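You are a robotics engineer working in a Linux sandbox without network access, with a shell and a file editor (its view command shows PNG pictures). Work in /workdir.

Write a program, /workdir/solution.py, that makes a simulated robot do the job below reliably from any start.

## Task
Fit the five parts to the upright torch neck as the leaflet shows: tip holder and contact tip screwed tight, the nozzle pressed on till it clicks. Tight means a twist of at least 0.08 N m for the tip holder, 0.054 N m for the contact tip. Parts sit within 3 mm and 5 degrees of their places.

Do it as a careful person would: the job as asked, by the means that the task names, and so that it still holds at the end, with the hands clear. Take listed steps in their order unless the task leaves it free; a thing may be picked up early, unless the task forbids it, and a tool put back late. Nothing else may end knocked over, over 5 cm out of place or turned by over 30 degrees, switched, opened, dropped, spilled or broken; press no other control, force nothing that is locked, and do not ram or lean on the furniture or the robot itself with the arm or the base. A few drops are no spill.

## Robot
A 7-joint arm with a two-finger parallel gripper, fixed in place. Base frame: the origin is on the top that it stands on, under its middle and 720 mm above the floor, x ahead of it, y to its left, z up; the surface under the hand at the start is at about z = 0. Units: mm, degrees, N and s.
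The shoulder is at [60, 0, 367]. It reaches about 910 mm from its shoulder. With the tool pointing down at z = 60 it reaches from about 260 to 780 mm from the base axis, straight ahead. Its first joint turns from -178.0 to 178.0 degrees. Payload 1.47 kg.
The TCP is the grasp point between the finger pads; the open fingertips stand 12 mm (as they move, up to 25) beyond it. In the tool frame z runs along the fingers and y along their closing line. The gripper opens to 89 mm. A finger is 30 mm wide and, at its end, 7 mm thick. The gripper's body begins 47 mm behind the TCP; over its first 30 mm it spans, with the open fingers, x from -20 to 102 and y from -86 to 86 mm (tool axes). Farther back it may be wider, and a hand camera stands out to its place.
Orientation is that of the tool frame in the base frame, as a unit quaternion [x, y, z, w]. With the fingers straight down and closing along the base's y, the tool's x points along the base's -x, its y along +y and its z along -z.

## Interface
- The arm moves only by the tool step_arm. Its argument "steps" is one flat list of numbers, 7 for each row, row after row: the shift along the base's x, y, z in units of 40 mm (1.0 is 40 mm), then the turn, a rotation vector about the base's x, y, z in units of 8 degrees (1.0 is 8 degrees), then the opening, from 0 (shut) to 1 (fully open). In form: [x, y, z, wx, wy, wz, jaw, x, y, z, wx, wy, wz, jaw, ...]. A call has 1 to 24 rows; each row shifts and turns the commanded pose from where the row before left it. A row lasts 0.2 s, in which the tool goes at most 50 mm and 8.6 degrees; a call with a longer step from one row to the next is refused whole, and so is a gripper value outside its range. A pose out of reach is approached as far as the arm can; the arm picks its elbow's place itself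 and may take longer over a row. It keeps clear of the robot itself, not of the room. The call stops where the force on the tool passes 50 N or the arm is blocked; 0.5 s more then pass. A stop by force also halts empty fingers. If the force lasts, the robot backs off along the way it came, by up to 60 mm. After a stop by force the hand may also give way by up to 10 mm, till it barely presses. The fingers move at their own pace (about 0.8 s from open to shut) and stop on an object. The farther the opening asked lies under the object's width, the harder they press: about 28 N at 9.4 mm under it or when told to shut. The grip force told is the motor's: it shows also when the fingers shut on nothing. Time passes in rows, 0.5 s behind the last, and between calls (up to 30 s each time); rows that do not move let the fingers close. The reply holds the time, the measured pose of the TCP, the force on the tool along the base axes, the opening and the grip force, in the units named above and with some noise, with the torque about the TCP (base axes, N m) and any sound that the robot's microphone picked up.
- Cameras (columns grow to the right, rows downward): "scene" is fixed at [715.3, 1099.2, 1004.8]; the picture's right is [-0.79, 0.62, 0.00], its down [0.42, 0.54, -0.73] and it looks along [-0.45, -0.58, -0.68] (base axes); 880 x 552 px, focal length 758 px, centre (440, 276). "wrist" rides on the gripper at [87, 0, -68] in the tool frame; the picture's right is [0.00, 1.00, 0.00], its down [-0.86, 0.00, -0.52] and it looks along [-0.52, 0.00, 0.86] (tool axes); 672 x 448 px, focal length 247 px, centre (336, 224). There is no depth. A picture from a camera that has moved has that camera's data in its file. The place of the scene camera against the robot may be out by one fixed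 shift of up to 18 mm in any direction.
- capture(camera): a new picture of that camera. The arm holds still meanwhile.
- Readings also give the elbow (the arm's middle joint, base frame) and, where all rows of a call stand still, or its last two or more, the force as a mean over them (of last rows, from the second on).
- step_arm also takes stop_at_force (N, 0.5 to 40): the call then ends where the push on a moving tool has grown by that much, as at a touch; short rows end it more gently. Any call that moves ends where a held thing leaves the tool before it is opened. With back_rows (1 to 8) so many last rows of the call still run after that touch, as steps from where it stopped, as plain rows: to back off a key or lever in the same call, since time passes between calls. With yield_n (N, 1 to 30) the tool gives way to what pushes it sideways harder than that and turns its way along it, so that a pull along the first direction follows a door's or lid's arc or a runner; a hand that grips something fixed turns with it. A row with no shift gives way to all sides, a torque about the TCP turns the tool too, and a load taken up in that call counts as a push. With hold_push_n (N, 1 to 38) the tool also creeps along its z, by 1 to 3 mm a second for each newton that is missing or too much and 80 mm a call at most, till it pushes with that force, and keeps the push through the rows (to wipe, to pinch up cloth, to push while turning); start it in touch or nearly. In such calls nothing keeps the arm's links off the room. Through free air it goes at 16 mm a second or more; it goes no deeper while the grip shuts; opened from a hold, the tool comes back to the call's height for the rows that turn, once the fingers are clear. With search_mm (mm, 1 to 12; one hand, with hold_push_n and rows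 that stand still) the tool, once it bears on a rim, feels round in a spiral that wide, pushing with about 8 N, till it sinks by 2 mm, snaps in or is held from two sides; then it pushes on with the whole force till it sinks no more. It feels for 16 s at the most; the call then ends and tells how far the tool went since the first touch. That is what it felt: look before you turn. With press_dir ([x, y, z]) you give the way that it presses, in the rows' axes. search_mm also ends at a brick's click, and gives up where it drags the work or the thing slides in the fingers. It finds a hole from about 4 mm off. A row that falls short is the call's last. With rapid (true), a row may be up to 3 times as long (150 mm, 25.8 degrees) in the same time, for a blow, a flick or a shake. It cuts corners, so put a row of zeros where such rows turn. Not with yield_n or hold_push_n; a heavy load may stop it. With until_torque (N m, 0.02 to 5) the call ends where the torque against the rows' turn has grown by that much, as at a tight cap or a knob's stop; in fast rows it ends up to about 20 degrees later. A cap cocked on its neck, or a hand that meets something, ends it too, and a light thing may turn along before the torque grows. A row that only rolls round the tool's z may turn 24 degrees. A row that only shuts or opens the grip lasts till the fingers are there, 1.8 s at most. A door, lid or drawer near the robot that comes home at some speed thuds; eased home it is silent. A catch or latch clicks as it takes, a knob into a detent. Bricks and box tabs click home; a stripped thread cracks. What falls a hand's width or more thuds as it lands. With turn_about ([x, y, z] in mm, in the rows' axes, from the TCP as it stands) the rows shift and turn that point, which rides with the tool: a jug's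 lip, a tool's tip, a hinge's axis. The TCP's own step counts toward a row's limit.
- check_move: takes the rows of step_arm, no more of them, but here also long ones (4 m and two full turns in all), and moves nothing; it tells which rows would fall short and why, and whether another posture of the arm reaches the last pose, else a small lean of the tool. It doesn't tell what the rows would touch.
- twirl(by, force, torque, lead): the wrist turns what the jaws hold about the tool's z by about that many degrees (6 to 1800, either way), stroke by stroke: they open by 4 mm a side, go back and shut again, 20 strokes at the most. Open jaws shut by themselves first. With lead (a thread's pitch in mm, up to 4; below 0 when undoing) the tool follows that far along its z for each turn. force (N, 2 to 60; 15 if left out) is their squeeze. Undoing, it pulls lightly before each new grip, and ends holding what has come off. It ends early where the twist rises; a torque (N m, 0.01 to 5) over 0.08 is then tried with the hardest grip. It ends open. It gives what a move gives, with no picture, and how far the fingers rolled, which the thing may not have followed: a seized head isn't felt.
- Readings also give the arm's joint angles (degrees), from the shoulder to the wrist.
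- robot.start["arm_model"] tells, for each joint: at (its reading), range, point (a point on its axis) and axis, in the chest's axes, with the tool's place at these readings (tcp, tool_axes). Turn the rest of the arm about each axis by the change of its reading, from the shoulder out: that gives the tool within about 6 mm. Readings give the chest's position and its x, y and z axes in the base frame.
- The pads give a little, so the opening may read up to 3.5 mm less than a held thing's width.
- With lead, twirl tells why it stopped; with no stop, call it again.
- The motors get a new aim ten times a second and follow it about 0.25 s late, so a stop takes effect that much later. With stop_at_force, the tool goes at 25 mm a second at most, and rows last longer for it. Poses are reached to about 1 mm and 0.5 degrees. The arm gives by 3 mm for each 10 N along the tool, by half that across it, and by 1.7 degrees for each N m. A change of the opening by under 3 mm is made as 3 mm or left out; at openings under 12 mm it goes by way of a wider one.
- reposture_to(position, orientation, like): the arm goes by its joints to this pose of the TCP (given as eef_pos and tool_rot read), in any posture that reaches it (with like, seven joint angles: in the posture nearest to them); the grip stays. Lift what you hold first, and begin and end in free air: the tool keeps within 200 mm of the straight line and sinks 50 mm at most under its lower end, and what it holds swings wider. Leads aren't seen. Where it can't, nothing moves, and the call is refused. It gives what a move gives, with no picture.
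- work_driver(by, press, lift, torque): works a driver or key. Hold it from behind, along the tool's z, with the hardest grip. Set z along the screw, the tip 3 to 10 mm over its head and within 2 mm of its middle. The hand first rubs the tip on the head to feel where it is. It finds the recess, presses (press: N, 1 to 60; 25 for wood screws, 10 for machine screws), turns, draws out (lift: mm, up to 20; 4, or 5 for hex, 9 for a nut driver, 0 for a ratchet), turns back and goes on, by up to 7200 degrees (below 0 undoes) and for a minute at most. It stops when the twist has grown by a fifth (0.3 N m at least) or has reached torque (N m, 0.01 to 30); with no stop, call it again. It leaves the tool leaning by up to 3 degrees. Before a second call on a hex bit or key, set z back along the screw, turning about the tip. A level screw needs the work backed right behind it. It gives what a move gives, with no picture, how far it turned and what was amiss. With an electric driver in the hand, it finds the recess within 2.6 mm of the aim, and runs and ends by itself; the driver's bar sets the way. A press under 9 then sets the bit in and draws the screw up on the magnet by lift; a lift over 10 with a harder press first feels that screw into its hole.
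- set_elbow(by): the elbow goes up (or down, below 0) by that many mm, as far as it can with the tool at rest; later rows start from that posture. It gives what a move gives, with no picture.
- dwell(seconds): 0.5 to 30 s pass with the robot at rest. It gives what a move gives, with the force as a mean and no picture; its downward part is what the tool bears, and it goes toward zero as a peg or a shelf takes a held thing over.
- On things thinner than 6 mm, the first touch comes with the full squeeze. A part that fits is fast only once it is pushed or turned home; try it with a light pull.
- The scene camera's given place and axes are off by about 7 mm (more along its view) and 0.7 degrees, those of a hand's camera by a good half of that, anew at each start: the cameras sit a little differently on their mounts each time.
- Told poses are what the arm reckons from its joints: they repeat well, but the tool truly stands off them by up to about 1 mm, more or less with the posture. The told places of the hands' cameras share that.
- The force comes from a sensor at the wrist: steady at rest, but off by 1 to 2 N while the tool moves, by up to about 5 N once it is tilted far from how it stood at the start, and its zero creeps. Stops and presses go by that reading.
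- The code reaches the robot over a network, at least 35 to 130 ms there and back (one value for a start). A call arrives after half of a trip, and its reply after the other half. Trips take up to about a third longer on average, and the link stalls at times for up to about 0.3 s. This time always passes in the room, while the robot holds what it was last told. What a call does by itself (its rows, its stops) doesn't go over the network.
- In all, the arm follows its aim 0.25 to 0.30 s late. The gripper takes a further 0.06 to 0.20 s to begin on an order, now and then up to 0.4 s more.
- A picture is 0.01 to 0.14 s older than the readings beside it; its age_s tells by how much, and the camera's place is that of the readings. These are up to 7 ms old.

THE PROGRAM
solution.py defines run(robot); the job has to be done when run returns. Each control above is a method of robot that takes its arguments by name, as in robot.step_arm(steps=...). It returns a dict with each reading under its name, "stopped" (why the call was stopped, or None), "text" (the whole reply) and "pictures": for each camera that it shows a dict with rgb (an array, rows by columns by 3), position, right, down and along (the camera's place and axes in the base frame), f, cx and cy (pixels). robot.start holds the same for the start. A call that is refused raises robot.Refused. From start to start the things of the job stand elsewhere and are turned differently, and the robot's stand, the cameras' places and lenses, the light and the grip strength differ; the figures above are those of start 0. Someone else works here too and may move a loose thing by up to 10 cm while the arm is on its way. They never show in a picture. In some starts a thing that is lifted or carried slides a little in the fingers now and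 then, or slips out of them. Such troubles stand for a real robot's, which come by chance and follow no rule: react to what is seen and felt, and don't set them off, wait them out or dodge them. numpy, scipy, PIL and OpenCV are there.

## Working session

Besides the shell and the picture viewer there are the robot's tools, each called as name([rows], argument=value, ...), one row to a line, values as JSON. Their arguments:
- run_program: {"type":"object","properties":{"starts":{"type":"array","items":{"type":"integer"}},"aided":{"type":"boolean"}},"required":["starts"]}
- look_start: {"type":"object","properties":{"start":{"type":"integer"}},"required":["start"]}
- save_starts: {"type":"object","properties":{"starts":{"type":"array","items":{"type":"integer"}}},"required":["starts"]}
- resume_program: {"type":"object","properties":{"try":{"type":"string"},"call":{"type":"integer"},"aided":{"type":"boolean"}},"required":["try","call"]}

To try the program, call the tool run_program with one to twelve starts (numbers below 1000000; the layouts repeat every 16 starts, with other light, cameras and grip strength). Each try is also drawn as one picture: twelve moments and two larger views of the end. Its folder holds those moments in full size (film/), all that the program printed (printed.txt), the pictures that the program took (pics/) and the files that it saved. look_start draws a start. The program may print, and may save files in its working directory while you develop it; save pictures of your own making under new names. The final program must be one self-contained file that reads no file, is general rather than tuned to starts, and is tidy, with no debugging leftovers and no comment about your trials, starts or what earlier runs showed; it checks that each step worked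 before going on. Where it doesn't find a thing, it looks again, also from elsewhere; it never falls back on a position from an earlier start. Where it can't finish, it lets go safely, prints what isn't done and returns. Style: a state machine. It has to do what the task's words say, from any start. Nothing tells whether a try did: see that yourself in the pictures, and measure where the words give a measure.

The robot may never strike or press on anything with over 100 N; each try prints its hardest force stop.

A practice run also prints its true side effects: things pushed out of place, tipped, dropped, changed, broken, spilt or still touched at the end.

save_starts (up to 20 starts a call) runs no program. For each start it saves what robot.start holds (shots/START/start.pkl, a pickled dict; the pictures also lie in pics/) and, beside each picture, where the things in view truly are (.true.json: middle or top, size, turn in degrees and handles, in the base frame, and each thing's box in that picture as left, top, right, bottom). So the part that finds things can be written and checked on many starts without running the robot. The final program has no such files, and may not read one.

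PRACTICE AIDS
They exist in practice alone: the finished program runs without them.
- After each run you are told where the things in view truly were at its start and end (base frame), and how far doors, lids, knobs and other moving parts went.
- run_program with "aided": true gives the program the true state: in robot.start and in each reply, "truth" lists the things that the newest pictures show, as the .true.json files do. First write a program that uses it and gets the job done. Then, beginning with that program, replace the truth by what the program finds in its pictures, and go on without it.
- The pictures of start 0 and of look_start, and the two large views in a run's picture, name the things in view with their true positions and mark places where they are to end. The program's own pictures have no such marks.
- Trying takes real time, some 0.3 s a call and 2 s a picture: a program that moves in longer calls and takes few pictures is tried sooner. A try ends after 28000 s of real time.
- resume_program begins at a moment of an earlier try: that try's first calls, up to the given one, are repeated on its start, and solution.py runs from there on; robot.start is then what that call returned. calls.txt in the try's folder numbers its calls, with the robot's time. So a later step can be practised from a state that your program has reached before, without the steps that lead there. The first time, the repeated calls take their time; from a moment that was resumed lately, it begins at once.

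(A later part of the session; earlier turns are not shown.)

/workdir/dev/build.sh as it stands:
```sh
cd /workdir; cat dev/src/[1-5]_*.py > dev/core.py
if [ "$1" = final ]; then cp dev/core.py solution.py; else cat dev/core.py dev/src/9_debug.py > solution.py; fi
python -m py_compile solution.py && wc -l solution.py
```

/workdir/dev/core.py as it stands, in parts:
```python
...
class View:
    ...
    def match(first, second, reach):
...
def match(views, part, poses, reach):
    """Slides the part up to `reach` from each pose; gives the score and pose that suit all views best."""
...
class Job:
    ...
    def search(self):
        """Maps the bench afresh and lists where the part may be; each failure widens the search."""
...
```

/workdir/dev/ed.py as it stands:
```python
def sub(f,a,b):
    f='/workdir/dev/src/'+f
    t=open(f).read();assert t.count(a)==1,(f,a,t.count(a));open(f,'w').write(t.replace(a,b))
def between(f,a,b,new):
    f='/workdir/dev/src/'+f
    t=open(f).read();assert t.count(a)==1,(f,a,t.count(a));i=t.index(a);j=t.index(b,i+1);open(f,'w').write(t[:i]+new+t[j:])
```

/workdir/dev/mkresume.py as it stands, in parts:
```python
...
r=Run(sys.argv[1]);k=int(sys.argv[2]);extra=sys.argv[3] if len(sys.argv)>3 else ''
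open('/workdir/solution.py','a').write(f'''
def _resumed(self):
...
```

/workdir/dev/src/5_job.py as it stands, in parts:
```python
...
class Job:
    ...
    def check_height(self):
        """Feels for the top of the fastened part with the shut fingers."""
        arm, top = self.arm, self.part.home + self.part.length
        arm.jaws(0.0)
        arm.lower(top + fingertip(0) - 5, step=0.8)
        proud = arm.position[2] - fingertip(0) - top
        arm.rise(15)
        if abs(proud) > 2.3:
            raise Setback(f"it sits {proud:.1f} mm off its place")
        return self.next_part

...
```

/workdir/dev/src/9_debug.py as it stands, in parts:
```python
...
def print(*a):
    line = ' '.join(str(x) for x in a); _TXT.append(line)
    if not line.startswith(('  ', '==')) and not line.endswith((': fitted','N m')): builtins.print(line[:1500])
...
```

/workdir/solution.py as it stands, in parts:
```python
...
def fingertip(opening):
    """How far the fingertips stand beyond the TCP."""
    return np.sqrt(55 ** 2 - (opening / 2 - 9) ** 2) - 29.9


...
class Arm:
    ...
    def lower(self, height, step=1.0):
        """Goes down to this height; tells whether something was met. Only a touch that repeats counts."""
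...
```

```bash
cd /workdir/dev && OMP_NUM_THREADS=1 python calchk.py '04[046]_start*' 2>&1 | sed 's/dm \[[^]]*\]//' | cut -c1-110; grep -n "not found" -B12 ../runs/044_start36/debug.txt ../runs/046_start41/debug.txt | grep "candidates\|identify\|not found" | cut -c1-260
```

```text
040_start24 0 noise 0.73 n 4312 med 0.38  neck [-0.0, 0.0, 0.22] mis 0.30 3.4s
040_start25 0 noise 1.11 n 2962 med 0.26  neck [0.05, 0.05, 0.49] mis 0.35 2.5s
040_start26 0 noise 1.30 n 3180 med 0.35  neck [0.06, -0.03, 0.21] mis 0.32 3.2s
040_start27 0 noise 1.42 n 2060 med 0.35  neck [-0.05, -0.06, 0.2] mis 0.43 3.0s
040_start28 0 noise 1.03 n 3460 med 0.36  neck [0.02, -0.03, 0.01] mis 0.30 3.1s
040_start29 0 noise 0.65 n 4102 med 0.24  neck [0.01, -0.0, 0.07] mis 0.24 3.0s
040_start30 0 noise 0.77 n 4438 med 0.37  neck [-0.02, -0.0, -0.09] mis 0.37 3.1s
040_start31 0 noise 1.21 n 1902 med 0.47  neck [-0.02, 0.01, -0.15] mis 0.30 2.7s
044_start32 0 noise 0.51 n 4748 med 0.19  neck [-0.02, 0.01, -0.17] mis 0.31 3.3s
044_start33 0 noise 1.74 n 1532 med 0.44  neck [-0.0, 0.02, 0.12] mis 0.34 3.1s
044_start34 0 noise 0.89 n 4162 med 0.19  neck [-0.02, 0.0, 0.07] mis 0.32 3.0s
044_start35 0 noise 0.70 n 4348 med 0.25  neck [0.01, -0.01, -0.07] mis 0.29 3.0s
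044_start36 0 noise 0.69 n 4306 med 0.21  neck [0.01, -0.01, -0.19] mis 0.31 3.0s
044_start37 0 noise 0.60 n 3860 med 0.23  neck [-0.0, 0.01, -0.13] mis 0.36 2.7s
044_start38 0 noise 0.65 n 3932 med 0.18  neck [-0.01, 0.01, -0.05] mis 0.34 2.9s
044_start39 0 noise 1.14 n 2882 med 0.27  neck [-0.01, 0.02, 0.04] mis 0.34 2.5s
046_start40 0 noise 0.94 n 4022 med 0.30  neck [0.0, -0.01, 0.07] mis 0.34 2.8s
046_start41 0 noise 1.12 n 2720 med 0.29  neck [0.09, -0.01, 0.27] mis 0.36 2.2s
046_start42 0 noise 1.93 n 1000 med 0.37  neck [0.06, 0.0, 0.07] mis 0.33 2.8s
046_start43 0 noise 0.93 n 3510 med 0.38  neck [-0.04, -0.0, -0.29] mis 0.34 2.9s
046_start44 0 noise 0.52 n 4140 med 0.24  neck [-0.0, -0.0, -0.04] mis 0.27 2.9s
046_start45 0 noise 1.65 n 1266 med 0.44  neck [-0.0, -0.02, 0.1] mis 0.33 2.9s
046_start46 0 noise 0.66 n 4286 med 0.21  neck [0.04, -0.0, -0.14] mis 0.42 2.7s
046_start47 0 noise 0.54 n 3840 med 0.22  neck [-0.08, 0.04, -0.25] mis 0.35 2.4s
046_start48 0 noise 1.24 n 4512 med 0.23  neck [-0.02, -0.0, 0.09] mis 0.37 3.2s
046_start49 0 noise 1.50 n 1692 med 0.76  neck [0.13, -0.01, 0.75] mis 0.43 3.4s
046_start49 1 noise 1.46 n 1972 med 0.68  neck [0.12, -0.15, 0.58] mis 0.45 3.1s
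046_start49 2 noise 1.52 n 1664 med 0.73  neck [0.12, 0.42, 0.3] mis 0.46 3.3s
046_start49 3 noise 1.59 n 1818 med 0.60  neck [0.08, 0.13, 0.25] mis 0.40 3.1s
046_start49 4 noise 1.47 n 1804 med 0.67  neck [-0.12, 0.27, 1.01] mis 0.39 3.2s
046_start49 5 noise 1.57 n 1804 med 0.67  neck [-0.18, 0.19, 0.75] mis 0.39 3.3s
046_start49 6 noise 1.59 n 1842 med 0.68  neck [0.02, 0.13, 0.62] mis 0.45 3.2s
046_start49 7 noise 1.45 n 1740 med 0.65  neck [0.16, 0.09, 1.15] mis 0.41 3.1s
046_start49 8 noise 1.41 n 1904 med 0.71  neck [-0.31, 0.13, 0.92] mis 0.37 3.4s
046_start49 9 noise 1.46 n 1860 med 0.70  neck [0.05, 0.14, 1.09] mis 0.37 3.8s
046_start49 10 noise 1.52 n 1756 med 0.72  neck [0.02, 0.15, 0.64] mis 0.48 3.8s
046_start49 11 noise 1.48 n 1804 med 0.69  neck [-0.11, 0.23, 0.52] mis 0.47 3.8s
046_start49 12 noise 1.51 n 1826 med 0.62  neck [0.03, 0.01, 0.7] mis 0.42 3.9s
046_start50 0 noise 0.57 n 4040 med 0.23  neck [-0.03, 0.06, 0.22] mis 0.32 3.2s
046_start51 0 noise 1.21 n 2910 med 0.35  neck [0.0, -0.0, 0.17] mis 0.25 3.1s
../runs/044_start36/debug.txt-191-   identify (0.00 P([528.01 337.92   7.9 ] az-113.0 el0.0) 0.04) 0.1s
../runs/044_start36/debug.txt:193:tip holder: not found
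../runs/046_start41/debug.txt-281-   candidates ((0.94 P([368.38 421.39   7.9 ] az135.0 el0.0))) 0.2s
../runs/046_start41/debug.txt-290-   identify (0.16 P([385.87 397.28  14.  ] az0.0 el-90.0) 1.00) 0.1s
../runs/046_start41/debug.txt:292:tip holder: not found
```

run_program(starts=[52,53,54,55,56,57,58,59,60,61,62,63], aided=false)

```text
start 52: the program ran to its end; ended at 794 s after 401 calls; force stops 0; side effects: none; picture: runs/047_start52/film.png
truly, at the start (base frame, mm): insulating ring middle [526.0, 98.0, 6.0], turned -125.0 degrees; gas diffuser middle [386.0, 174.0, 10.0], turned 36.0 degrees; tip holder middle [406.0, 269.0, 8.0], turned -115.0 degrees; contact tip middle [394.0, 15.0, 6.0], turned -156.0 degrees; gas nozzle middle [636.0, 323.0, 14.0], turned -7.0 degrees
truly, at the end (base frame, mm): insulating ring middle [483.0, 203.0, 91.0], turned -110.0 degrees; contact tip middle [483.0, 203.0, 149.0], turned -109.0 degrees; gas nozzle middle [483.0, 203.0, 133.0], turned 152.0 degrees; leaflet middle [687.0, -56.0, 133.0], turned -148.0 degrees
All five parts are fitted.

start 53: the program ran to its end; ended at 1309 s after 736 calls; force stops 0; side effects: none; picture: runs/047_start53/film.png
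truly, at the start (base frame, mm): insulating ring middle [521.0, -462.0, 6.0], turned -129.0 degrees; gas diffuser middle [297.0, -310.0, 10.0], turned 176.0 degrees; tip holder middle [459.0, -147.0, 8.0], turned 30.0 degrees; contact tip middle [341.0, -173.0, 6.0], turned -122.0 degrees; gas nozzle middle [437.0, -413.0, 14.0], turned -148.0 degrees; leaflet middle [186.0, -496.0, 133.0], turned 144.0 degrees
truly, at the end (base frame, mm): insulating ring middle [415.0, -271.0, 91.0], turned -121.0 degrees; contact tip middle [415.0, -271.0, 149.0], turned 82.0 degrees; gas nozzle middle [415.0, -271.0, 133.0], turned -144.0 degrees; leaflet middle [186.0, -496.0, 133.0], turned 144.0 degrees
tip holder: it slipped out of the fingers
tip holder: it slipped out of the fingers
gas nozzle: it slipped out of the fingers
gas nozzle: it slipped out of the fingers
gas nozzle: it has shifted in the fingers
gas nozzle: it slipped out of the fingers
gas nozzle: it slipped out of the fingers
All five parts are fitted.

start 54: the program ran to its end; ended at 1008 s after 540 calls; force stops 0; side effects: none; picture: runs/047_start54/film.png
truly, at the start (base frame, mm): insulating ring middle [449.0, -168.0, 6.0], turned -41.0 degrees; gas diffuser middle [362.0, -380.0, 10.0], turned 163.0 degrees; tip holder middle [496.0, -336.0, 8.0], turned 23.0 degrees; contact tip middle [396.0, -331.0, 8.0], turned -91.0 degrees; gas nozzle middle [278.0, -279.0, 14.0], turned -94.0 degrees
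truly, at the end (base frame, mm): insulating ring middle [416.0, -271.0, 91.0], turned -62.0 degrees; contact tip middle [415.0, -271.0, 149.0], turned 36.0 degrees; gas nozzle middle [415.0, -271.0, 133.0], turned -76.0 degrees; leaflet middle [182.0, -491.0, 133.0], turned 128.0 degrees
insulating ring: not found
gas nozzle: it slipped out of the fingers
gas nozzle: it slipped out of the fingers
gas nozzle: it slipped out of the fingers
All five parts are fitted.

start 55: the program ran to its end; ended at 935 s after 497 calls; force stops 0; side effects: none; picture: runs/047_start55/film.png
truly, at the start (base frame, mm): insulating ring middle [206.0, 305.0, 6.0], turned 151.0 degrees; gas diffuser middle [264.0, 287.0, 10.0], turned -88.0 degrees; tip holder middle [294.0, 545.0, 8.0], turned 72.0 degrees; contact tip middle [332.0, 673.0, 6.0], turned -101.0 degrees; gas nozzle middle [311.0, 604.0, 14.0], turned 168.0 degrees; leaflet middle [-29.0, 510.0, 133.0], turned 105.0 degrees
truly, at the end (base frame, mm): insulating ring middle [202.0, 415.0, 91.0], turned 158.0 degrees; contact tip middle [202.0, 415.0, 149.0], turned -51.0 degrees; gas nozzle middle [202.0, 415.0, 133.0], turned -64.0 degrees; leaflet middle [-29.0, 510.0, 133.0], turned 105.0 degrees
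tip holder: it slipped out of the fingers
tip holder: it slipped out of the fingers
tip holder: it slipped out of the fingers
All five parts are fitted.

start 56: the program ran to its end; ended at 839 s after 408 calls; force stops 0; side effects: none; picture: runs/047_start56/film.png
truly, at the start (base frame, mm): insulating ring middle [115.0, 392.0, 6.0], turned 114.0 degrees; gas diffuser middle [278.0, 354.0, 10.0], turned -128.0 degrees; tip holder middle [211.0, 317.0, 8.0], turned -161.0 degrees; contact tip middle [162.0, 475.0, 6.0], turned 140.0 degrees; gas nozzle middle [239.0, 730.0, 14.0], turned -139.0 degrees
truly, at the end (base frame, mm): insulating ring middle [252.0, 465.0, 91.0], turned 160.0 degrees; contact tip middle [252.0, 465.0, 149.0], turned -53.0 degrees; gas nozzle middle [252.0, 465.0, 134.0], turned -52.0 degrees; leaflet middle [-70.0, 542.0, 133.0], turned 103.0 degrees
All five parts are fitted.

start 57: the program ran to its end; ended at 1242 s after 696 calls; force stops 0; side effects: none; picture: runs/047_start57/film.png
truly, at the start (base frame, mm): insulating ring middle [375.0, 226.0, 6.0], turned -82.0 degrees; gas diffuser middle [204.0, 331.0, 10.0], turned 113.0 degrees; tip holder middle [314.0, 332.0, 8.0], turned -76.0 degrees; contact tip middle [433.0, 587.0, 6.0], turned -93.0 degrees; gas nozzle middle [332.0, 472.0, 14.0], turned -57.0 degrees; leaflet middle [44.0, 372.0, 133.0], turned 111.0 degrees
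truly, at the end (base frame, mm): insulating ring middle [252.0, 415.0, 91.0], turned -38.0 degrees; contact tip middle [252.0, 415.0, 149.0], turned -55.0 degrees; gas nozzle middle [252.0, 415.0, 133.0], turned -42.0 degrees; leaflet middle [44.0, 372.0, 133.0], turned 111.0 degrees
tip holder: it slipped out of the fingers
tip holder: it slipped out of the fingers
tip holder: it slipped out of the fingers
tip holder: it slipped out of the fingers
tip holder: it slipped out of the fingers
gas nozzle: it has shifted in the fingers
All five parts are fitted.

start 58: the program ran to its end; ended at 1095 s after 574 calls; force stops 0; side effects: none; picture: runs/047_start58/film.png
truly, at the start (base frame, mm): insulating ring middle [320.0, 103.0, 6.0], turned 60.0 degrees; gas diffuser middle [323.0, 268.0, 10.0], turned 30.0 degrees; tip holder middle [442.0, 288.0, 8.0], turned -149.0 degrees; contact tip middle [539.0, 108.0, 6.0], turned 56.0 degrees; gas nozzle middle [733.0, 169.0, 14.0], turned -19.0 degrees; leaflet middle [518.0, -106.0, 133.0], turned -176.0 degrees
truly, at the end (base frame, mm): insulating ring middle [485.0, 202.0, 91.0], turned 33.0 degrees; contact tip middle [485.0, 202.0, 149.0], turned 144.0 degrees; gas nozzle middle [485.0, 202.0, 133.0], turned 17.0 degrees; leaflet middle [517.0, -106.0, 133.0], turned -176.0 degrees
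gas nozzle: it slipped out of the fingers
gas nozzle: it slipped out of the fingers
gas nozzle: it slipped out of the fingers
All five parts are fitted.

start 59: the program ran to its end; ended at 875 s after 463 calls; force stops 0; side effects: none; picture: runs/047_start59/film.png
truly, at the start (base frame, mm): insulating ring middle [222.0, 392.0, 6.0], turned -142.0 degrees; gas diffuser middle [431.0, 263.0, 10.0], turned -161.0 degrees; tip holder middle [469.0, 423.0, 8.0], turned -47.0 degrees; contact tip middle [396.0, 216.0, 6.0], turned -167.0 degrees; gas nozzle middle [415.0, 335.0, 14.0], turned -136.0 degrees
truly, at the end (base frame, mm): insulating ring middle [341.0, 345.0, 91.0], turned -155.0 degrees; contact tip middle [341.0, 344.0, 149.0], turned 171.0 degrees; gas nozzle middle [341.0, 345.0, 133.0], turned -173.0 degrees; leaflet middle [448.0, 51.0, 133.0], turned -143.0 degrees
insulating ring: the fingers shut to 0.0 mm, which is not its width
All five parts are fitted.

start 60: the program ran to its end; ended at 852 s after 433 calls; force stops 0; side effects: none; picture: runs/047_start60/film.png
truly, at the start (base frame, mm): insulating ring middle [481.0, -312.0, 6.0], turned -145.0 degrees; gas diffuser middle [702.0, -216.0, 10.0], turned -109.0 degrees; tip holder middle [377.0, 61.0, 8.0], turned 91.0 degrees; contact tip middle [379.0, -141.0, 6.0], turned 160.0 degrees; gas nozzle middle [382.0, -255.0, 14.0], turned 129.0 degrees
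truly, at the end (base frame, mm): insulating ring middle [486.0, -200.0, 91.0], turned -103.0 degrees; contact tip middle [486.0, -200.0, 149.0], turned -141.0 degrees; gas nozzle middle [486.0, -200.0, 133.0], turned 101.0 degrees; leaflet middle [219.0, -391.0, 133.0], turned 130.0 degrees
gas nozzle: not found
All five parts are fitted.

start 61: the program ran to its end; ended at 1063 s after 597 calls; force stops 0; side effects: none; picture: runs/047_start61/film.png
truly, at the start (base frame, mm): insulating ring middle [520.0, -296.0, 6.0], turned -125.0 degrees; gas diffuser middle [592.0, -340.0, 10.0], turned -79.0 degrees; tip holder middle [339.0, -348.0, 8.0], turned 30.0 degrees; contact tip middle [383.0, -129.0, 6.0], turned 109.0 degrees; gas nozzle middle [658.0, -232.0, 14.0], turned 12.0 degrees
truly, at the end (base frame, mm): insulating ring middle [485.0, -198.0, 91.0], turned -117.0 degrees; contact tip middle [485.0, -198.0, 149.0], turned 92.0 degrees; gas nozzle middle [485.0, -198.0, 133.0], turned 95.0 degrees; leaflet middle [564.0, -519.0, 133.0], turned -178.0 degrees
tip holder: it slipped out of the fingers
tip holder: it slipped out of the fingers
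tip holder: it slipped out of the fingers
All five parts are fitted.

start 62: the program ran to its end; ended at 1316 s after 711 calls; force stops 0; side effects: none; picture: runs/047_start62/film.png
truly, at the start (base frame, mm): insulating ring middle [442.0, 135.0, 6.0], turned -155.0 degrees; gas diffuser middle [267.0, 91.0, 10.0], turned -57.0 degrees; tip holder middle [509.0, 407.0, 8.0], turned -26.0 degrees; contact tip middle [623.0, 98.0, 6.0], turned -17.0 degrees; gas nozzle middle [429.0, 322.0, 14.0], turned 26.0 degrees; leaflet middle [244.0, 495.0, 133.0], turned 45.0 degrees
truly, at the end (base frame, mm): insulating ring middle [436.0, 222.0, 91.0], turned -54.0 degrees; contact tip middle [436.0, 221.0, 149.0], turned -91.0 degrees; gas nozzle middle [436.0, 222.0, 133.0], turned -16.0 degrees; leaflet middle [244.0, 495.0, 133.0], turned 45.0 degrees
tip holder: it slipped out of the fingers
gas nozzle: it slipped out of the fingers
gas nozzle: the fingers met something on the way down
gas nozzle: it slipped out of the fingers
gas nozzle: it has shifted in the fingers
gas nozzle: it slipped out of the fingers
gas nozzle: it slipped out of the fingers
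gas nozzle: it slipped out of the fingers
All five parts are fitted.

start 63: the program ran to its end; ended at 927 s after 483 calls; force stops 0; side effects: none; picture: runs/047_start63/film.png
truly, at the start (base frame, mm): insulating ring middle [487.0, 132.0, 6.0], turned -110.0 degrees; gas diffuser middle [589.0, 217.0, 10.0], turned 89.0 degrees; tip holder middle [352.0, 401.0, 8.0], turned 35.0 degrees; contact tip middle [422.0, 163.0, 6.0], turned 112.0 degrees; gas nozzle middle [537.0, 218.0, 14.0], turned -86.0 degrees; leaflet middle [387.0, -58.0, 133.0], turned -163.0 degrees
truly, at the end (base frame, mm): insulating ring middle [435.0, 253.0, 91.0], turned -131.0 degrees; contact tip middle [435.0, 252.0, 149.0], turned 149.0 degrees; gas nozzle middle [435.0, 252.0, 134.0], turned 154.0 degrees; leaflet middle [387.0, -58.0, 133.0], turned -163.0 degrees
insulating ring: not found
gas nozzle: it slipped out of the fingers
All five parts are fitted.
```

```bash
cd /workdir && for r in runs/046_start* runs/047_start*; do echo $(basename $r) $(grep -h "tightened" $r/debug.txt | sed 's/.*with//; s/N m//' | tr '\n' ' ') "proud" $(python - $r <<'E'
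import sys,re
L=open(sys.argv[1]+'/debug.txt').read().split('\n');out=[]
for i,l in enumerate(L):
    if l.startswith('== check_height'):
        top={'tip holder':139,'contact tip':165.8,'gas nozzle':169}[re.match(r'== check_height (.*?) held',l).group(1)]
        zs=[float(re.search(r't[\d.]+ \[([^\]]*)\]',x).group(1).split(',')[2]) for x in L[i+1:i+8] if 'TOUCH' in x]
        out.append(round(zs[-1]-25-top,1) if zs else None)
print(*out)
E
) "spirals" $(grep -c search_mm $r/debug.txt) "refused" $(grep -c REFUSED $r/debug.txt) "shoves" $(grep -c "== shove" $r/debug.txt) $(grep -h "END" $r/debug.txt | sed 's/.*cpu/cpu/'); done; grep -n "def fingertip" -A4 dev/src/1_base.py; f=runs/047_start62/debug.txt; n=$(grep -n "met something" $f | head -1 | cut -d: -f1); sed -n "$((n-20)),$((n+1))p" $f | grep -v "picture" | cut -c1-170
```

```text
046_start40 0.182 0.093 proud -0.3 -0.8 -0.6 spirals 2 refused 0 shoves 0 cpu 32 left []
046_start41 0.152 0.086 proud 0.1 -0.7 1.3 spirals 0 refused 0 shoves 0 cpu 33 left []
046_start42 0.139 0.093 proud -0.5 -1.2 -0.6 spirals 0 refused 0 shoves 0 cpu 53 left []
046_start43 0.173 0.089 proud 0.2 -0.2 0.2 spirals 1 refused 0 shoves 0 cpu 32 left []
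046_start44 0.153 0.105 proud -0.1 -1.0 -0.2 spirals 0 refused 0 shoves 0 cpu 73 left []
046_start45 0.146 0.093 proud -0.9 -1.3 -0.7 spirals 0 refused 0 shoves 0 cpu 32 left []
046_start46 0.141 0.093 proud -0.6 -1.0 0.9 spirals 0 refused 0 shoves 0 cpu 34 left []
046_start47 0.141 0.084 proud -0.4 -1.0 -0.4 spirals 1 refused 0 shoves 0 cpu 35 left []
046_start48 0.235 0.117 proud -0.3 -0.9 -0.5 spirals 0 refused 0 shoves 0 cpu 36 left []
046_start49 0.174 0.104 proud -1.6 -2.3 -1.4 spirals 2 refused 0 shoves 0 cpu 104 left []
046_start50 0.160 0.090 proud -0.4 -0.9 -0.5 spirals 0 refused 0 shoves 0 cpu 29 left []
046_start51 0.129 0.092 proud -0.5 -1.1 -0.1 spirals 1 refused 0 shoves 0 cpu 29 left []
047_start52 0.143 0.087 proud -1.0 -1.6 -1.2 spirals 1 refused 0 shoves 0 cpu 29 left []
047_start53 0.157 0.107 proud -0.3 -0.7 -0.3 spirals 3 refused 0 shoves 0 cpu 64 left []
047_start54 0.153 0.093 proud -0.6 -1.6 -0.9 spirals 2 refused 0 shoves 0 cpu 48 left []
047_start55 0.125 0.110 proud -0.2 -1.2 -0.5 spirals 0 refused 0 shoves 0 cpu 32 left []
047_start56 0.146 0.085 proud -0.5 -1.2 0.2 spirals 0 refused 0 shoves 0 cpu 28 left []
047_start57 0.194 0.084 proud -0.5 -1.1 -0.7 spirals 1 refused 0 shoves 0 cpu 42 left []
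047_start58 0.153 0.103 proud 0.3 0.0 0.4 spirals 2 refused 0 shoves 0 cpu 53 left []
047_start59 0.130 0.085 proud -0.4 -1.0 -0.4 spirals 0 refused 0 shoves 0 cpu 35 left []
047_start60 0.155 0.090 proud -0.5 -1.2 -0.7 spirals 2 refused 0 shoves 0 cpu 35 left []
047_start61 0.163 0.086 proud -0.5 -0.9 -0.4 spirals 2 refused 0 shoves 0 cpu 44 left []
047_start62 0.153 0.095 proud -0.2 -1.0 -0.4 spirals 0 refused 0 shoves 0 cpu 67 left []
047_start63 0.151 0.088 proud -0.4 -0.9 0.0 spirals 1 refused 0 shoves 0 cpu 38 left []
253:def fingertip(opening):
254-    """How far the fingertips stand beyond the TCP."""
255-    return np.sqrt(55 ** 2 - (opening / 2 - 9) ** 2) - 29.9
256-
257-
   refine (P([227.36 287.26  14.  ] az75.1 el0.0) 0.80) 0.0s
   refine (P([225.87 283.58  14.  ] az-103.6 el0.0) 0.74) 0.0s
   identify (0.76 P([225.87 283.58  14.  ] az-103.6 el0.0) 1.05) 0.7s
== take gas nozzle held None truth None
   choose None 0.0s
   choose None 0.0s
   choose None 0.1s
   choose None 0.6s
   choose None 0.1s
   choose None 0.6s
   choose None 0.2s
   choose Reach([233.15 281.81  27.62] z[-0.  0. -1.] o79 q[ 58.  11.   0. 157.   0.  12.  72.]) 1.2s
   [404] repo t795.2 [233.0,281.4,77.6] F[0.2,-0.3,-0.3] M-0.01 w59.6 q[56,11,2,157,-1,12,73] like[58,11,0,157,0,12,72]   
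   [405] step t796.3 [233.1,281.5,77.6] F[0.5,-0.1,-0.3] M-0.01 w59.6 q[56,11,2,157,-1,12,73]    
   [406] step t797.9 [233.1,281.5,77.6] F[0.5,-0.4,-0.1] M-0.01 w78.4 q[56,11,2,157,-1,12,73]    
   refine (P([226.66 284.71  14.  ] az-107.6 el0.0) 0.74) 0.0s
   [408] step t799.1 [233.9,282.7,77.6] F[-0.4,-0.4,-0.2] M-0.01 w78.4 q[57,12,1,157,-1,12,76]    
   [409] stepG t803.4 [234.1,282.8,40.1] F[-0.3,0.0,0.5] M0.0 w78.9 q[58,21,1,155,-1,3,76]   TOUCH 
   [410] stepG t804.7 [234.3,282.8,39.7] F[0.3,0.1,1.2] M0.0 w78.9 q[58,21,0,155,-1,4,77]   TOUCH 
gas nozzle: the fingers met something on the way down
== recover gas nozzle held None truth None
```

```bash
cd /workdir && python - <<'E'
import glob,re
import numpy as np
Ln={'insulating ring':12,'tip holder':28,'gas diffuser':20,'contact tip':33,'gas nozzle':72}
D={k:[] for k in Ln}
for f in sorted(glob.glob('runs/04[0467]*/debug.txt')):
    L=open(f).read().split('\n')
    for i,l in enumerate(L):
        m=re.match(r'== (screw|release|press) (.*?) held P\(\[(.*?)\]',l)
        if m:
            z=next(float(re.search(r't[\d.]+ \[([^\]]*)\]',x).group(1).split(',')[2]) for x in L[i-1::-1] if re.search(r't[\d.]+ \[',x))
            j=max(k for k in range(i) if L[k].startswith('== '))
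            sp=sum('search_mm' in x for x in L[j:i])
            D[m.group(2)].append((round(z-float(m.group(3).split()[2])-Ln[m.group(2)]/2,1),f.split('/')[1][-2:]+'s'*sp))
for k,v in D.items():
    print(k,' '.join(f'{a}({b})' for a,b in sorted(v)))
E
```

```text
insulating ring 82.6(31) 84.0(59) 84.1(38s) 84.2(32) 84.2(52) 84.3(54) 84.3(55) 84.4(24s) 84.4(34) 84.4(43) 84.4(45) 84.4(51) 84.4(60s) 84.5(28) 84.5(30) 84.5(48) 84.5(53s) 84.6(35) 84.6(37) 84.6(39) 84.6(61) 84.6(63) 84.7(26) 84.7(27) 84.7(33) 84.7(41) 84.7(42) 84.7(47) 84.7(57) 84.8(50) 84.8(62) 84.9(46) 84.9(56) 85.0(29) 85.0(58) 85.1(36) 85.3(40) 85.3(44) 85.5(49) 86.6(25)
tip holder 115.1(31) 115.3(28) 115.3(40) 115.3(45) 115.3(55) 115.4(41) 115.4(62) 115.5(26) 115.5(33) 115.5(44) 115.5(46) 115.5(58) 115.5(59) 115.5(60s) 115.6(38s) 115.6(52) 115.7(24) 115.7(37) 115.7(53) 115.7(61) 115.8(25) 115.8(30) 115.8(36) 115.8(42) 115.8(47) 115.8(54) 115.9(35) 115.9(63) 116.0(29) 116.0(39) 116.0(50) 116.0(57) 116.1(43) 116.1(51) 116.1(56) 116.2(27) 116.2(48) 116.4(34) 116.6(32) 117.2(49)
gas diffuser 109.3(45) 109.6(31) 109.7(47) 109.7(63) 109.9(52s) 110.0(26) 110.0(28s) 110.0(53s) 110.1(54s) 110.2(37) 110.2(38) 110.2(50) 110.2(60) 110.3(27) 110.3(36) 110.3(43s) 110.4(39) 110.4(44) 110.5(40s) 110.6(35s) 110.7(56) 110.7(57) 110.8(29) 110.8(41) 110.8(46) 110.8(59) 110.8(61s) 110.9(32) 110.9(62) 111.0(30) 111.0(58s) 111.1(25) 111.2(42) 111.3(33) 111.3(51) 111.4(55) 111.5(34) 111.9(24) 112.0(48) 112.3(49)
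contact tip 135.4(47s) 135.7(55) 135.7(58) 135.8(29) 135.8(33) 135.8(38) 135.8(41) 135.8(45) 136.0(26) 136.0(40s) 136.0(57) 136.1(34) 136.1(50) 136.1(52) 136.1(59) 136.2(35) 136.2(42) 136.2(48) 136.2(51) 136.2(54) 136.2(63) 136.3(30) 136.3(36) 136.3(43) 136.3(61) 136.4(37) 136.4(44) 136.4(60) 136.5(32s) 136.5(62) 136.6(25) 136.6(27) 136.6(39) 136.6(46) 136.6(56) 136.7(53) 137.2(28) 137.7(49s)
gas nozzle 100.4(51s) 104.0(54s) 104.4(49s) 104.8(37s) 104.9(41) 105.5(58s) 105.7(53s) 105.8(27) 105.9(39) 105.9(55) 105.9(61s) 106.2(44) 106.3(26) 106.3(32) 106.3(46) 106.4(56) 106.5(38) 106.6(40) 106.6(47) 106.7(36) 106.7(42) 106.8(28) 106.8(34) 106.8(60) 106.9(29) 106.9(45) 106.9(50) 107.0(48) 107.0(59) 107.1(30) 107.3(33) 107.5(25) 107.5(52) 107.6(62) 107.7(43) 120.1(35s) 121.9(63s) 123.2(57s)
```

```bash
cd /workdir/dev && python - <<'E'
from ed import *
sub('5_job.py', """        arm.lower(top + fingertip(0) - 5, step=0.8)
""", """        arm.lower(top + fingertip(0) - 6, step=0.8)
""")
sub('5_job.py', "        if abs(proud) > 2.3:\n", "        if not -4 < proud < 2.3:\n")
E
cd .. && sh dev/build.sh final && awk 'length>120' solution.py; python -m pyflakes solution.py 2>&1 | head; grep -n "^# -----" -B3 solution.py | cut -c1-100; grep -n -i "open(\|pickle\|truth\|debug\|imwrite\|start [0-9]\|trial\|run [0-9]" solution.py; grep -n "print(" solution.py; sed -n 200,275p solution.py
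```

```text
1809 solution.py
python3.13: No module named pyflakes
23-    """A setback that may come from how the arm went about it, so that another way is to be prefe
24-
25-
26:# ---------------------------------------------------------------- geometry
--
76-    return np.hypot(np.maximum(side, 0), np.maximum(above, 0)) + np.minimum(np.maximum(side, abov
77-
78-
79:# ---------------------------------------------------------------- the parts
--
165-LEAFLET_HALF_WIDTH, LEAFLET_FOOT, LEAFLET_RIDGE, LEAFLET_HEIGHT = 210, 96, -47, 265
166-
167-
168:# ---------------------------------------------------------------- the robot's shape
--
273-    return points, np.where((points[:, 2] < -PALM_DEPTH) & (points[:, 0] > HAND_COLLAR[0]), 5.0,
274-
275-
276:# ---------------------------------------------------------------- pictures
--
425-    return mount
426-
427-
428:# ---------------------------------------------------------------- finding round things
--
659-    return fits[scores.argmax()] if scores.max() > 0.35 else None
660-
661-
662:# ---------------------------------------------------------------- what is where
--
852-            freedoms += [[0, 0, 2, 0, 0, 0], [0, 0, 0, *(8 * pose.lying * across(pose.axis)[0])]
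853-        return refine(views, part, pose, freedoms)
854-
855:# ---------------------------------------------------------------- moving the arm
--
1144-        raise Snag("there is no free way for the arm")
1145-
1146-
1147:# ---------------------------------------------------------------- ways to take and set down a 
--
1256-    return options
1257-
1258-
1259:# ---------------------------------------------------------------- the job
407:    def gaps(trial, pairs):
409:            view.correct(trial, offset)
411:        return np.concatenate(misses + [trial / [30, 30, 30, 3, 3, 3]])
634:    trials = np.array([[neck[0], neck[1], heading] for heading in range(0, 180, 3)])
635:    return climb(score, trials[score(trials).argmax()], (2, 2, 2))
654:    trials = np.array([[*(neck + far * level(way))[:2], way + 180 + skew] for way in range(0, 360, 8)
656:    scores = np.concatenate([score(batch) for batch in np.array_split(trials, 10)])
657:    fits = np.array([climb(score, trial, (20, 20, 6)) for trial in trials[np.argsort(-scores)[:4]]])
1293:                    print(f"The hand could not be taken clear: {setback}")
1295:                print(f"{self.part.name}: {setback}")
1415:            print(f"{self.part.name}: not found")
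1701:        print(f"{part.name}: tightened with {twist:.3f} N m")
1740:        print(f"{part.name}: fitted")
1792:        print("Not done: " + ", ".join(part.name for part in self.to_fit))
1805:            print("All five parts are fitted.")


def inverse(positions, rotations, seeds):
    """Joint angles near the seeds for these tool poses, and which of them reach theirs within the joints' ranges."""
    joints = np.array(seeds, float)
    weight = np.tile([1, 1, 0.3, 1, 1, 1, 1.0], (len(joints), 1))
    for _ in range(45):
        places, frames = forward(joints)
        slip = Rotation.from_matrix(rotations @ frames[:, 7].transpose(0, 2, 1)).as_rotvec()
        error = np.c_[(positions - places[:, 7]) / 300, slip]
        size = np.linalg.norm(error, axis=1)
        if size.max() < 1e-4:
            break
        axes = np.stack([frames[:, j, :, 1 if j % 2 else 2] for j in range(7)], 1)
        rates = np.concatenate([np.cross(axes, places[:, 7:] - places[:, :7]) / 300, axes], 2) * weight[..., None]
        damped = rates.transpose(0, 2, 1) @ rates + np.eye(6) * (1e-4 + 0.02 * size ** 2)[:, None, None]
        step = np.degrees(rates @ np.linalg.solve(damped, error[..., None]))[..., 0] * weight
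        joints += step * np.minimum(1, 25 / (abs(step).max(1, keepdims=True) + 1e-9))
        joints[:, 4] = np.clip(joints[:, 4], -WRIST_FLIP, WRIST_FLIP)
        weight[:, 4] = np.where(abs(joints[:, 4]) == WRIST_FLIP, 0.02, 1)
    return joints, (size < 2e-3) & ((joints > LOWEST) & (joints < HIGHEST)).all(1)


def seed_postures(positions, rotations):
    """Five ways to hold the wrist for each pose, as starting points for `inverse`."""
    seeds = np.array([[heading_of(position - SHOULDER), 25, 0, 120, roll, bend, 0]
                      for position in positions
                      for roll, bend in ((0, 30), (85, 65), (-85, 65), (150, 30), (-150, 30))], float)
    missing = forward(seeds)[1][:, 7].transpose(0, 2, 1) @ np.repeat(rotations, 5, 0)
    seeds[:, 6] = np.degrees(np.arctan2(missing[:, 1, 0] - missing[:, 0, 1], missing[:, 0, 0] + missing[:, 1, 1]))
    return seeds


def in_between(route, spacing):
    """Postures along a route of postures, no more than `spacing` degrees apart."""
    legs = [np.linspace(a, b, 2 + int(abs(b - a).max() / spacing))[1:] for a, b in zip(route, route[1:])]
    return np.concatenate([[route[0]], *legs])


def awkwardness(joints):
    """How far these postures are from an upright elbow and from easy joint angles."""
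    strain = np.maximum(abs(joints[:, [3, 6]]) - [150, 140], 0) @ [0.6, 0.3]
    return 0.3 * abs(joints[:, 2]) + 0.04 * abs(joints[:, 4]) + 0.1 * np.maximum(-joints[:, 5], 0) + strain


def arm_balls(joints):
    """Middles and radii of balls that cover the forearm and the wrist."""
    places, frames = forward(joints)
    forearm = [places[:, 4] - back * frames[:, 4, :, 2] for back in (0, 70, 140, 210, 280)]
    wrist = [places[:, 6] - back * frames[:, 6, :, 2] for back in (0, 50, 97)]
    return np.stack(forearm + wrist + [places[:, 3]], 1), np.array([85, 85, 75, 60, 60, 46, 48, 56, 85])


def fingertip(opening):
    """How far the fingertips stand beyond the TCP."""
    return np.sqrt(55 ** 2 - (opening / 2 - 9) ** 2) - 29.9


def finger_boxes(opening):
    half, end = opening / 2, fingertip(opening)
    boxes = [(-15, 15, half, half + 7.5, end - 20, end),
             (-15, 15, half, half + 13, end - 38, end - 20),
             (-17, 17, half + 1, half + 25, end - 52, end - 38),
             (-17, 17, min(half + 2, 16), half + 40, -90, end - 52)]
    return boxes + [(x0, x1, -y1, -y0, z0, z1) for x0, x1, y0, y1, z0, z1 in boxes]


@functools.lru_cache(maxsize=None)
def hand_points(opening):
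    """Points on the hand in tool axes, and the extra room for each; those with none may come down on the bench."""
    fingers = [box_points(box, 7.5 if box[5] > -5 else 14) for box in finger_boxes(opening)]
    body = [box_points(box, 24) for box in (PALM, HAND_BACK, CAMERA_BODY, HAND_COLLAR)]
    points = np.concatenate(fingers + body)
    return points, np.where((points[:, 2] < -PALM_DEPTH) & (points[:, 0] > HAND_COLLAR[0]), 5.0, 0.0)
```

```bash
cd /workdir && echo "" >> dev/src/3_room.py && sh dev/build.sh final && sed -n 852,857p solution.py | cut -c1-90 && python - <<'E'
import ast,re,collections
s=open('/workdir/solution.py').read();t=ast.parse(s)
words=collections.Counter(re.findall(r'\w+',s))
names=set()
for n in ast.walk(t):
    if isinstance(n,(ast.FunctionDef,ast.ClassDef)):names.add(n.name)
    elif isinstance(n,ast.Name) and isinstance(n.ctx,ast.Store):names.add(n.id)
    elif isinstance(n,ast.Attribute) and isinstance(n.ctx,ast.Store):names.add(n.attr)
    elif isinstance(n,ast.alias):names.add(n.asname or n.name)
print('used once only:',[n for n in names if words[n]<2])
for f in ast.walk(t):
    if isinstance(f,ast.FunctionDef):
        st={n.id for n in ast.walk(f) if isinstance(n,ast.Name) and isinstance(n.ctx,ast.Store)}|{a.arg for a in f.args.args}
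        ld={n.id for n in ast.walk(f) if isinstance(n,ast.Name) and isinstance(n.ctx,ast.Load)}
        u=st-ld-{'_','self'}
        if u:print(f.name,u)
print('triple blanks',len(re.findall(r'\n\n\n\n',s)),'trailing',len(re.findall(r' \n',s)),repr(s[-30:]))
E
md5sum solution.py
```

```text
1810 solution.py
            freedoms += [[0, 0, 2, 0, 0, 0], [0, 0, 0, *(8 * pose.lying * across(pose.axis
        return refine(views, part, pose, freedoms)


# ---------------------------------------------------------------- moving the arm

used once only: []
triple blanks 0 trailing 0 '(robot):\n    Job(robot).run()\n'
01df01c4780d888c6c3bb085a9e34733  solution.py
```

run_program(starts=[1000,2017,3034,4051,5068,6085,7102,8119,9137,10146,11156,12166], aided=false)

```text
start 1000: the program ran to its end; ended at 832 s after 433 calls; force stops 0; side effects: none; picture: runs/048_start1000/film.png
truly, at the start (base frame, mm): insulating ring middle [115.0, 392.0, 6.0], turned 114.0 degrees; gas diffuser middle [278.0, 354.0, 10.0], turned -128.0 degrees; tip holder middle [211.0, 317.0, 8.0], turned -161.0 degrees; contact tip middle [162.0, 475.0, 6.0], turned 140.0 degrees; gas nozzle middle [240.0, 730.0, 14.0], turned -139.0 degrees; leaflet middle [-70.0, 542.0, 133.0], turned 103.0 degrees
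truly, at the end (base frame, mm): insulating ring middle [252.0, 465.0, 91.0], turned 104.0 degrees; contact tip middle [252.0, 465.0, 149.0], turned -52.0 degrees; gas nozzle middle [252.0, 465.0, 133.0], turned -53.0 degrees; leaflet middle [-70.0, 542.0, 133.0], turned 103.0 degrees
insulating ring: the fingers shut to 0.0 mm, which is not its width
insulating ring: fitted
tip holder: tightened with 0.130 N m
tip holder: fitted
gas diffuser: fitted
contact tip: tightened with 0.087 N m
contact tip: fitted
gas nozzle: fitted
All five parts are fitted.

start 2017: the program ran to its end; ended at 987 s after 495 calls; force stops 0; side effects: none; picture: runs/048_start2017/film.png
truly, at the start (base frame, mm): insulating ring middle [280.0, 227.0, 6.0], turned 76.0 degrees; gas diffuser middle [568.0, 196.0, 10.0], turned -104.0 degrees; tip holder middle [224.0, 77.0, 8.0], turned 23.0 degrees; contact tip middle [312.0, 100.0, 6.0], turned 56.0 degrees; gas nozzle middle [633.0, 248.0, 14.0], turned -33.0 degrees
truly, at the end (base frame, mm): insulating ring middle [436.0, 151.0, 91.0], turned 94.0 degrees; contact tip middle [436.0, 151.0, 149.0], turned -97.0 degrees; gas nozzle middle [437.0, 151.0, 134.0], turned -106.0 degrees; leaflet middle [211.0, 416.0, 133.0], turned 45.0 degrees
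insulating ring: the fingers shut to 0.0 mm, which is not its width
insulating ring: fitted
tip holder: it slipped out of the fingers
tip holder: tightened with 0.225 N m
tip holder: fitted
gas diffuser: fitted
contact tip: tightened with 0.096 N m
contact tip: fitted
gas nozzle: fitted
All five parts are fitted.

start 3034: the program ran to its end; ended at 1145 s after 623 calls; force stops 1, the hardest at 50 N; side effects: none; picture: runs/048_start3034/film.png
truly, at the start (base frame, mm): insulating ring middle [320.0, 103.0, 6.0], turned 60.0 degrees; gas diffuser middle [323.0, 268.0, 10.0], turned 30.0 degrees; tip holder middle [443.0, 288.0, 8.0], turned -149.0 degrees; contact tip middle [539.0, 108.0, 6.0], turned 56.0 degrees; gas nozzle middle [733.0, 169.0, 14.0], turned -19.0 degrees
truly, at the end (base frame, mm): insulating ring middle [485.0, 202.0, 91.0], turned 34.0 degrees; contact tip middle [485.0, 202.0, 149.0], turned -91.0 degrees; gas nozzle middle [485.0, 202.0, 133.0], turned 131.0 degrees; leaflet middle [518.0, -106.0, 133.0], turned -176.0 degrees
insulating ring: fitted
tip holder: it is no longer where it was
tip holder: tightened with 0.150 N m
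tip holder: fitted
gas diffuser: fitted
contact tip: it slipped out of the fingers
contact tip: it slipped out of the fingers
contact tip: it slipped out of the fingers
contact tip: tightened with 0.087 N m
contact tip: fitted
gas nozzle: fitted
All five parts are fitted.

start 4051: the program ran to its end; ended at 824 s after 408 calls; force stops 1, the hardest at 50 N; side effects: none; picture: runs/048_start4051/film.png
truly, at the start (base frame, mm): insulating ring middle [649.0, 402.0, 6.0], turned -54.0 degrees; gas diffuser middle [382.0, 276.0, 10.0], turned 26.0 degrees; tip holder middle [438.0, 20.0, 8.0], turned 71.0 degrees; contact tip middle [367.0, 136.0, 6.0], turned -20.0 degrees; gas nozzle middle [639.0, 159.0, 14.0], turned 162.0 degrees; leaflet middle [680.0, -42.0, 133.0], turned -139.0 degrees
truly, at the end (base frame, mm): insulating ring middle [483.0, 203.0, 91.0], turned -62.0 degrees; contact tip middle [483.0, 203.0, 149.0], turned 146.0 degrees; gas nozzle middle [483.0, 203.0, 133.0], turned 146.0 degrees; leaflet middle [680.0, -42.0, 133.0], turned -139.0 degrees
insulating ring: fitted
tip holder: tightened with 0.129 N m
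tip holder: fitted
gas diffuser: fitted
contact tip: tightened with 0.085 N m
contact tip: fitted
gas nozzle: fitted
All five parts are fitted.

start 5068: the program ran to its end; ended at 903 s after 468 calls; force stops 0; side effects: none; picture: runs/048_start5068/film.png
truly, at the start (base frame, mm): insulating ring middle [481.0, -312.0, 6.0], turned -145.0 degrees; gas diffuser middle [702.0, -216.0, 10.0], turned -109.0 degrees; tip holder middle [377.0, 61.0, 8.0], turned 91.0 degrees; contact tip middle [379.0, -141.0, 6.0], turned 160.0 degrees; gas nozzle middle [382.0, -255.0, 14.0], turned 129.0 degrees; leaflet middle [219.0, -391.0, 133.0], turned 130.0 degrees
truly, at the end (base frame, mm): insulating ring middle [486.0, -200.0, 91.0], turned -103.0 degrees; contact tip middle [486.0, -200.0, 149.0], turned -149.0 degrees; gas nozzle middle [486.0, -200.0, 133.0], turned 97.0 degrees; leaflet middle [219.0, -391.0, 133.0], turned 130.0 degrees
insulating ring: fitted
tip holder: tightened with 0.167 N m
tip holder: fitted
gas diffuser: it is no longer where it was
gas diffuser: fitted
contact tip: tightened with 0.095 N m
contact tip: fitted
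gas nozzle: fitted
All five parts are fitted.

start 6085: the program ran to its end; ended at 1132 s after 645 calls; force stops 0; side effects: none; picture: runs/048_start6085/film.png
truly, at the start (base frame, mm): insulating ring middle [521.0, -462.0, 6.0], turned -129.0 degrees; gas diffuser middle [297.0, -309.0, 10.0], turned 176.0 degrees; tip holder middle [459.0, -147.0, 8.0], turned 30.0 degrees; contact tip middle [341.0, -173.0, 6.0], turned -122.0 degrees; gas nozzle middle [437.0, -413.0, 14.0], turned -148.0 degrees
truly, at the end (base frame, mm): insulating ring middle [415.0, -270.0, 91.0], turned -121.0 degrees; contact tip middle [415.0, -271.0, 149.0], turned 114.0 degrees; gas nozzle middle [414.0, -269.0, 136.0], turned -169.0 degrees
insulating ring: fitted
tip holder: it slipped out of the fingers
tip holder: it slipped out of the fingers
tip holder: tightened with 0.147 N m
tip holder: fitted
gas diffuser: fitted
contact tip: it slipped out of the fingers
contact tip: tightened with 0.088 N m
contact tip: fitted
gas nozzle: it has shifted in the fingers
gas nozzle: it slipped out of the fingers
gas nozzle: not found
gas nozzle: not found
gas nozzle: not found
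gas nozzle: not found
gas nozzle: not found
gas nozzle: not found
Not done: gas nozzle

start 7102: the program ran to its end; ended at 836 s after 414 calls; force stops 0; side effects: none; picture: runs/048_start7102/film.png
truly, at the start (base frame, mm): insulating ring middle [442.0, 135.0, 6.0], turned -155.0 degrees; gas diffuser middle [267.0, 91.0, 10.0], turned -57.0 degrees; tip holder middle [509.0, 407.0, 8.0], turned -26.0 degrees; contact tip middle [623.0, 98.0, 6.0], turned -17.0 degrees; gas nozzle middle [429.0, 322.0, 14.0], turned 26.0 degrees
truly, at the end (base frame, mm): insulating ring middle [437.0, 221.0, 91.0], turned -54.0 degrees; contact tip middle [436.0, 221.0, 149.0], turned -88.0 degrees; gas nozzle middle [436.0, 221.0, 133.0], turned -90.0 degrees; leaflet middle [244.0, 495.0, 133.0], turned 45.0 degrees
insulating ring: fitted
tip holder: tightened with 0.149 N m
tip holder: fitted
gas diffuser: fitted
contact tip: tightened with 0.113 N m
contact tip: fitted
gas nozzle: fitted
All five parts are fitted.

start 8119: the program ran to its end; ended at 898 s after 449 calls; force stops 0; side effects: none; picture: runs/048_start8119/film.png
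truly, at the start (base frame, mm): insulating ring middle [206.0, 305.0, 6.0], turned 151.0 degrees; gas diffuser middle [264.0, 287.0, 10.0], turned -88.0 degrees; tip holder middle [294.0, 545.0, 8.0], turned 72.0 degrees; contact tip middle [332.0, 673.0, 6.0], turned -101.0 degrees; gas nozzle middle [311.0, 604.0, 14.0], turned 168.0 degrees; leaflet middle [-29.0, 510.0, 133.0], turned 105.0 degrees
truly, at the end (base frame, mm): insulating ring middle [203.0, 415.0, 91.0], turned -81.0 degrees; contact tip middle [202.0, 415.0, 149.0], turned -49.0 degrees; gas nozzle middle [202.0, 415.0, 133.0], turned -43.0 degrees; leaflet middle [-29.0, 510.0, 133.0], turned 105.0 degrees
insulating ring: not found
insulating ring: there is no free way for the arm
insulating ring: fitted
tip holder: tightened with 0.180 N m
tip holder: fitted
gas diffuser: fitted
contact tip: tightened with 0.093 N m
contact tip: fitted
gas nozzle: fitted
All five parts are fitted.

start 9137: the program ran to its end; ended at 942 s after 491 calls; force stops 0; side effects: none; picture: runs/048_start9137/film.png
truly, at the start (base frame, mm): insulating ring middle [280.0, 227.0, 6.0], turned 76.0 degrees; gas diffuser middle [568.0, 196.0, 10.0], turned -104.0 degrees; tip holder middle [224.0, 77.0, 8.0], turned 23.0 degrees; contact tip middle [312.0, 100.0, 6.0], turned 56.0 degrees; gas nozzle middle [633.0, 248.0, 14.0], turned -33.0 degrees
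truly, at the end (base frame, mm): insulating ring middle [436.0, 151.0, 91.0], turned 53.0 degrees; gas diffuser middle [568.0, 196.0, 10.0], turned -104.0 degrees; tip holder middle [136.0, 84.0, 8.0], turned 43.0 degrees; contact tip middle [312.0, 100.0, 6.0], turned 56.0 degrees; gas nozzle middle [633.0, 248.0, 14.0], turned -33.0 degrees; leaflet middle [211.0, 416.0, 133.0], turned 45.0 degrees
insulating ring: fitted
tip holder: the fingers shut to 0.0 mm, which is not its width
tip holder: there is no way to get at it
tip holder: there is no way to get at it
tip holder: there is no way to get at it
tip holder: there is no way to get at it
tip holder: there is no way to get at it
tip holder: there is no way to get at it
tip holder: there is no way to get at it
tip holder: there is no way to get at it
tip holder: there is no way to get at it
tip holder: there is no way to get at it
tip holder: there is no way to get at it
tip holder: there is no way to get at it
tip holder: there is no way to get at it
tip holder: there is no way to get at it
tip holder: there is no way to get at it
tip holder: there is no way to get at it
Not done: tip holder, gas diffuser, contact tip, gas nozzle

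start 10146: the program ran to its end; ended at 899 s after 459 calls; force stops 0; side effects: none; picture: runs/048_start10146/film.png
truly, at the start (base frame, mm): insulating ring middle [324.0, 426.0, 6.0], turned 178.0 degrees; gas diffuser middle [560.0, 482.0, 10.0], turned 160.0 degrees; tip holder middle [423.0, 108.0, 8.0], turned 13.0 degrees; contact tip middle [225.0, 354.0, 6.0], turned -88.0 degrees; gas nozzle middle [663.0, 266.0, 14.0], turned -44.0 degrees; leaflet middle [504.0, -54.0, 133.0], turned -176.0 degrees
truly, at the end (base frame, mm): insulating ring middle [435.0, 252.0, 91.0], turned 159.0 degrees; contact tip middle [435.0, 252.0, 149.0], turned -86.0 degrees; gas nozzle middle [435.0, 252.0, 133.0], turned 161.0 degrees; leaflet middle [504.0, -54.0, 133.0], turned -176.0 degrees
insulating ring: it is no longer where it was
insulating ring: fitted
tip holder: tightened with 0.145 N m
tip holder: fitted
gas diffuser: fitted
contact tip: tightened with 0.113 N m
contact tip: fitted
gas nozzle: it slipped out of the fingers
gas nozzle: fitted
All five parts are fitted.

start 11156: the program ran to its end; ended at 1097 s after 609 calls; force stops 1, the hardest at 50 N; side effects: none; picture: runs/048_start11156/film.png
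truly, at the start (base frame, mm): insulating ring middle [526.0, 98.0, 6.0], turned -125.0 degrees; gas diffuser middle [386.0, 174.0, 10.0], turned 36.0 degrees; tip holder middle [406.0, 268.0, 8.0], turned -115.0 degrees; contact tip middle [394.0, 14.0, 6.0], turned -156.0 degrees; gas nozzle middle [637.0, 323.0, 14.0], turned -8.0 degrees; leaflet middle [687.0, -57.0, 133.0], turned -148.0 degrees
truly, at the end (base frame, mm): insulating ring middle [483.0, 203.0, 91.0], turned -49.0 degrees; contact tip middle [483.0, 203.0, 149.0], turned 14.0 degrees; gas nozzle middle [483.0, 203.0, 133.0], turned 107.0 degrees; leaflet middle [687.0, -57.0, 133.0], turned -148.0 degrees
insulating ring: it slipped out of the fingers
insulating ring: fitted
tip holder: tightened with 0.128 N m
tip holder: fitted
gas diffuser: fitted
contact tip: it slipped out of the fingers
contact tip: it slipped out of the fingers
contact tip: tightened with 0.093 N m
contact tip: fitted
gas nozzle: it slipped out of the fingers
gas nozzle: it slipped out of the fingers
gas nozzle: fitted
All five parts are fitted.

start 12166: the program ran to its end; ended at 1008 s after 527 calls; force stops 0; side effects: none; picture: runs/048_start12166/film.png
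truly, at the start (base frame, mm): insulating ring middle [449.0, -168.0, 6.0], turned -41.0 degrees; gas diffuser middle [362.0, -380.0, 10.0], turned 163.0 degrees; tip holder middle [496.0, -336.0, 8.0], turned 23.0 degrees; contact tip middle [396.0, -331.0, 8.0], turned -91.0 degrees; gas nozzle middle [278.0, -279.0, 14.0], turned -94.0 degrees; leaflet middle [182.0, -491.0, 133.0], turned 128.0 degrees
truly, at the end (base frame, mm): insulating ring middle [415.0, -271.0, 91.0], turned -54.0 degrees; contact tip middle [415.0, -271.0, 149.0], turned 132.0 degrees; gas nozzle middle [415.0, -271.0, 133.0], turned -157.0 degrees; leaflet middle [182.0, -491.0, 133.0], turned 128.0 degrees
insulating ring: fitted
tip holder: the fingers shut to 0.0 mm, which is not its width
tip holder: tightened with 0.173 N m
tip holder: fitted
gas diffuser: fitted
contact tip: it slipped out of the fingers
contact tip: it slipped out of the fingers
contact tip: tightened with 0.097 N m
contact tip: fitted
gas nozzle: fitted
All five parts are fitted.
```

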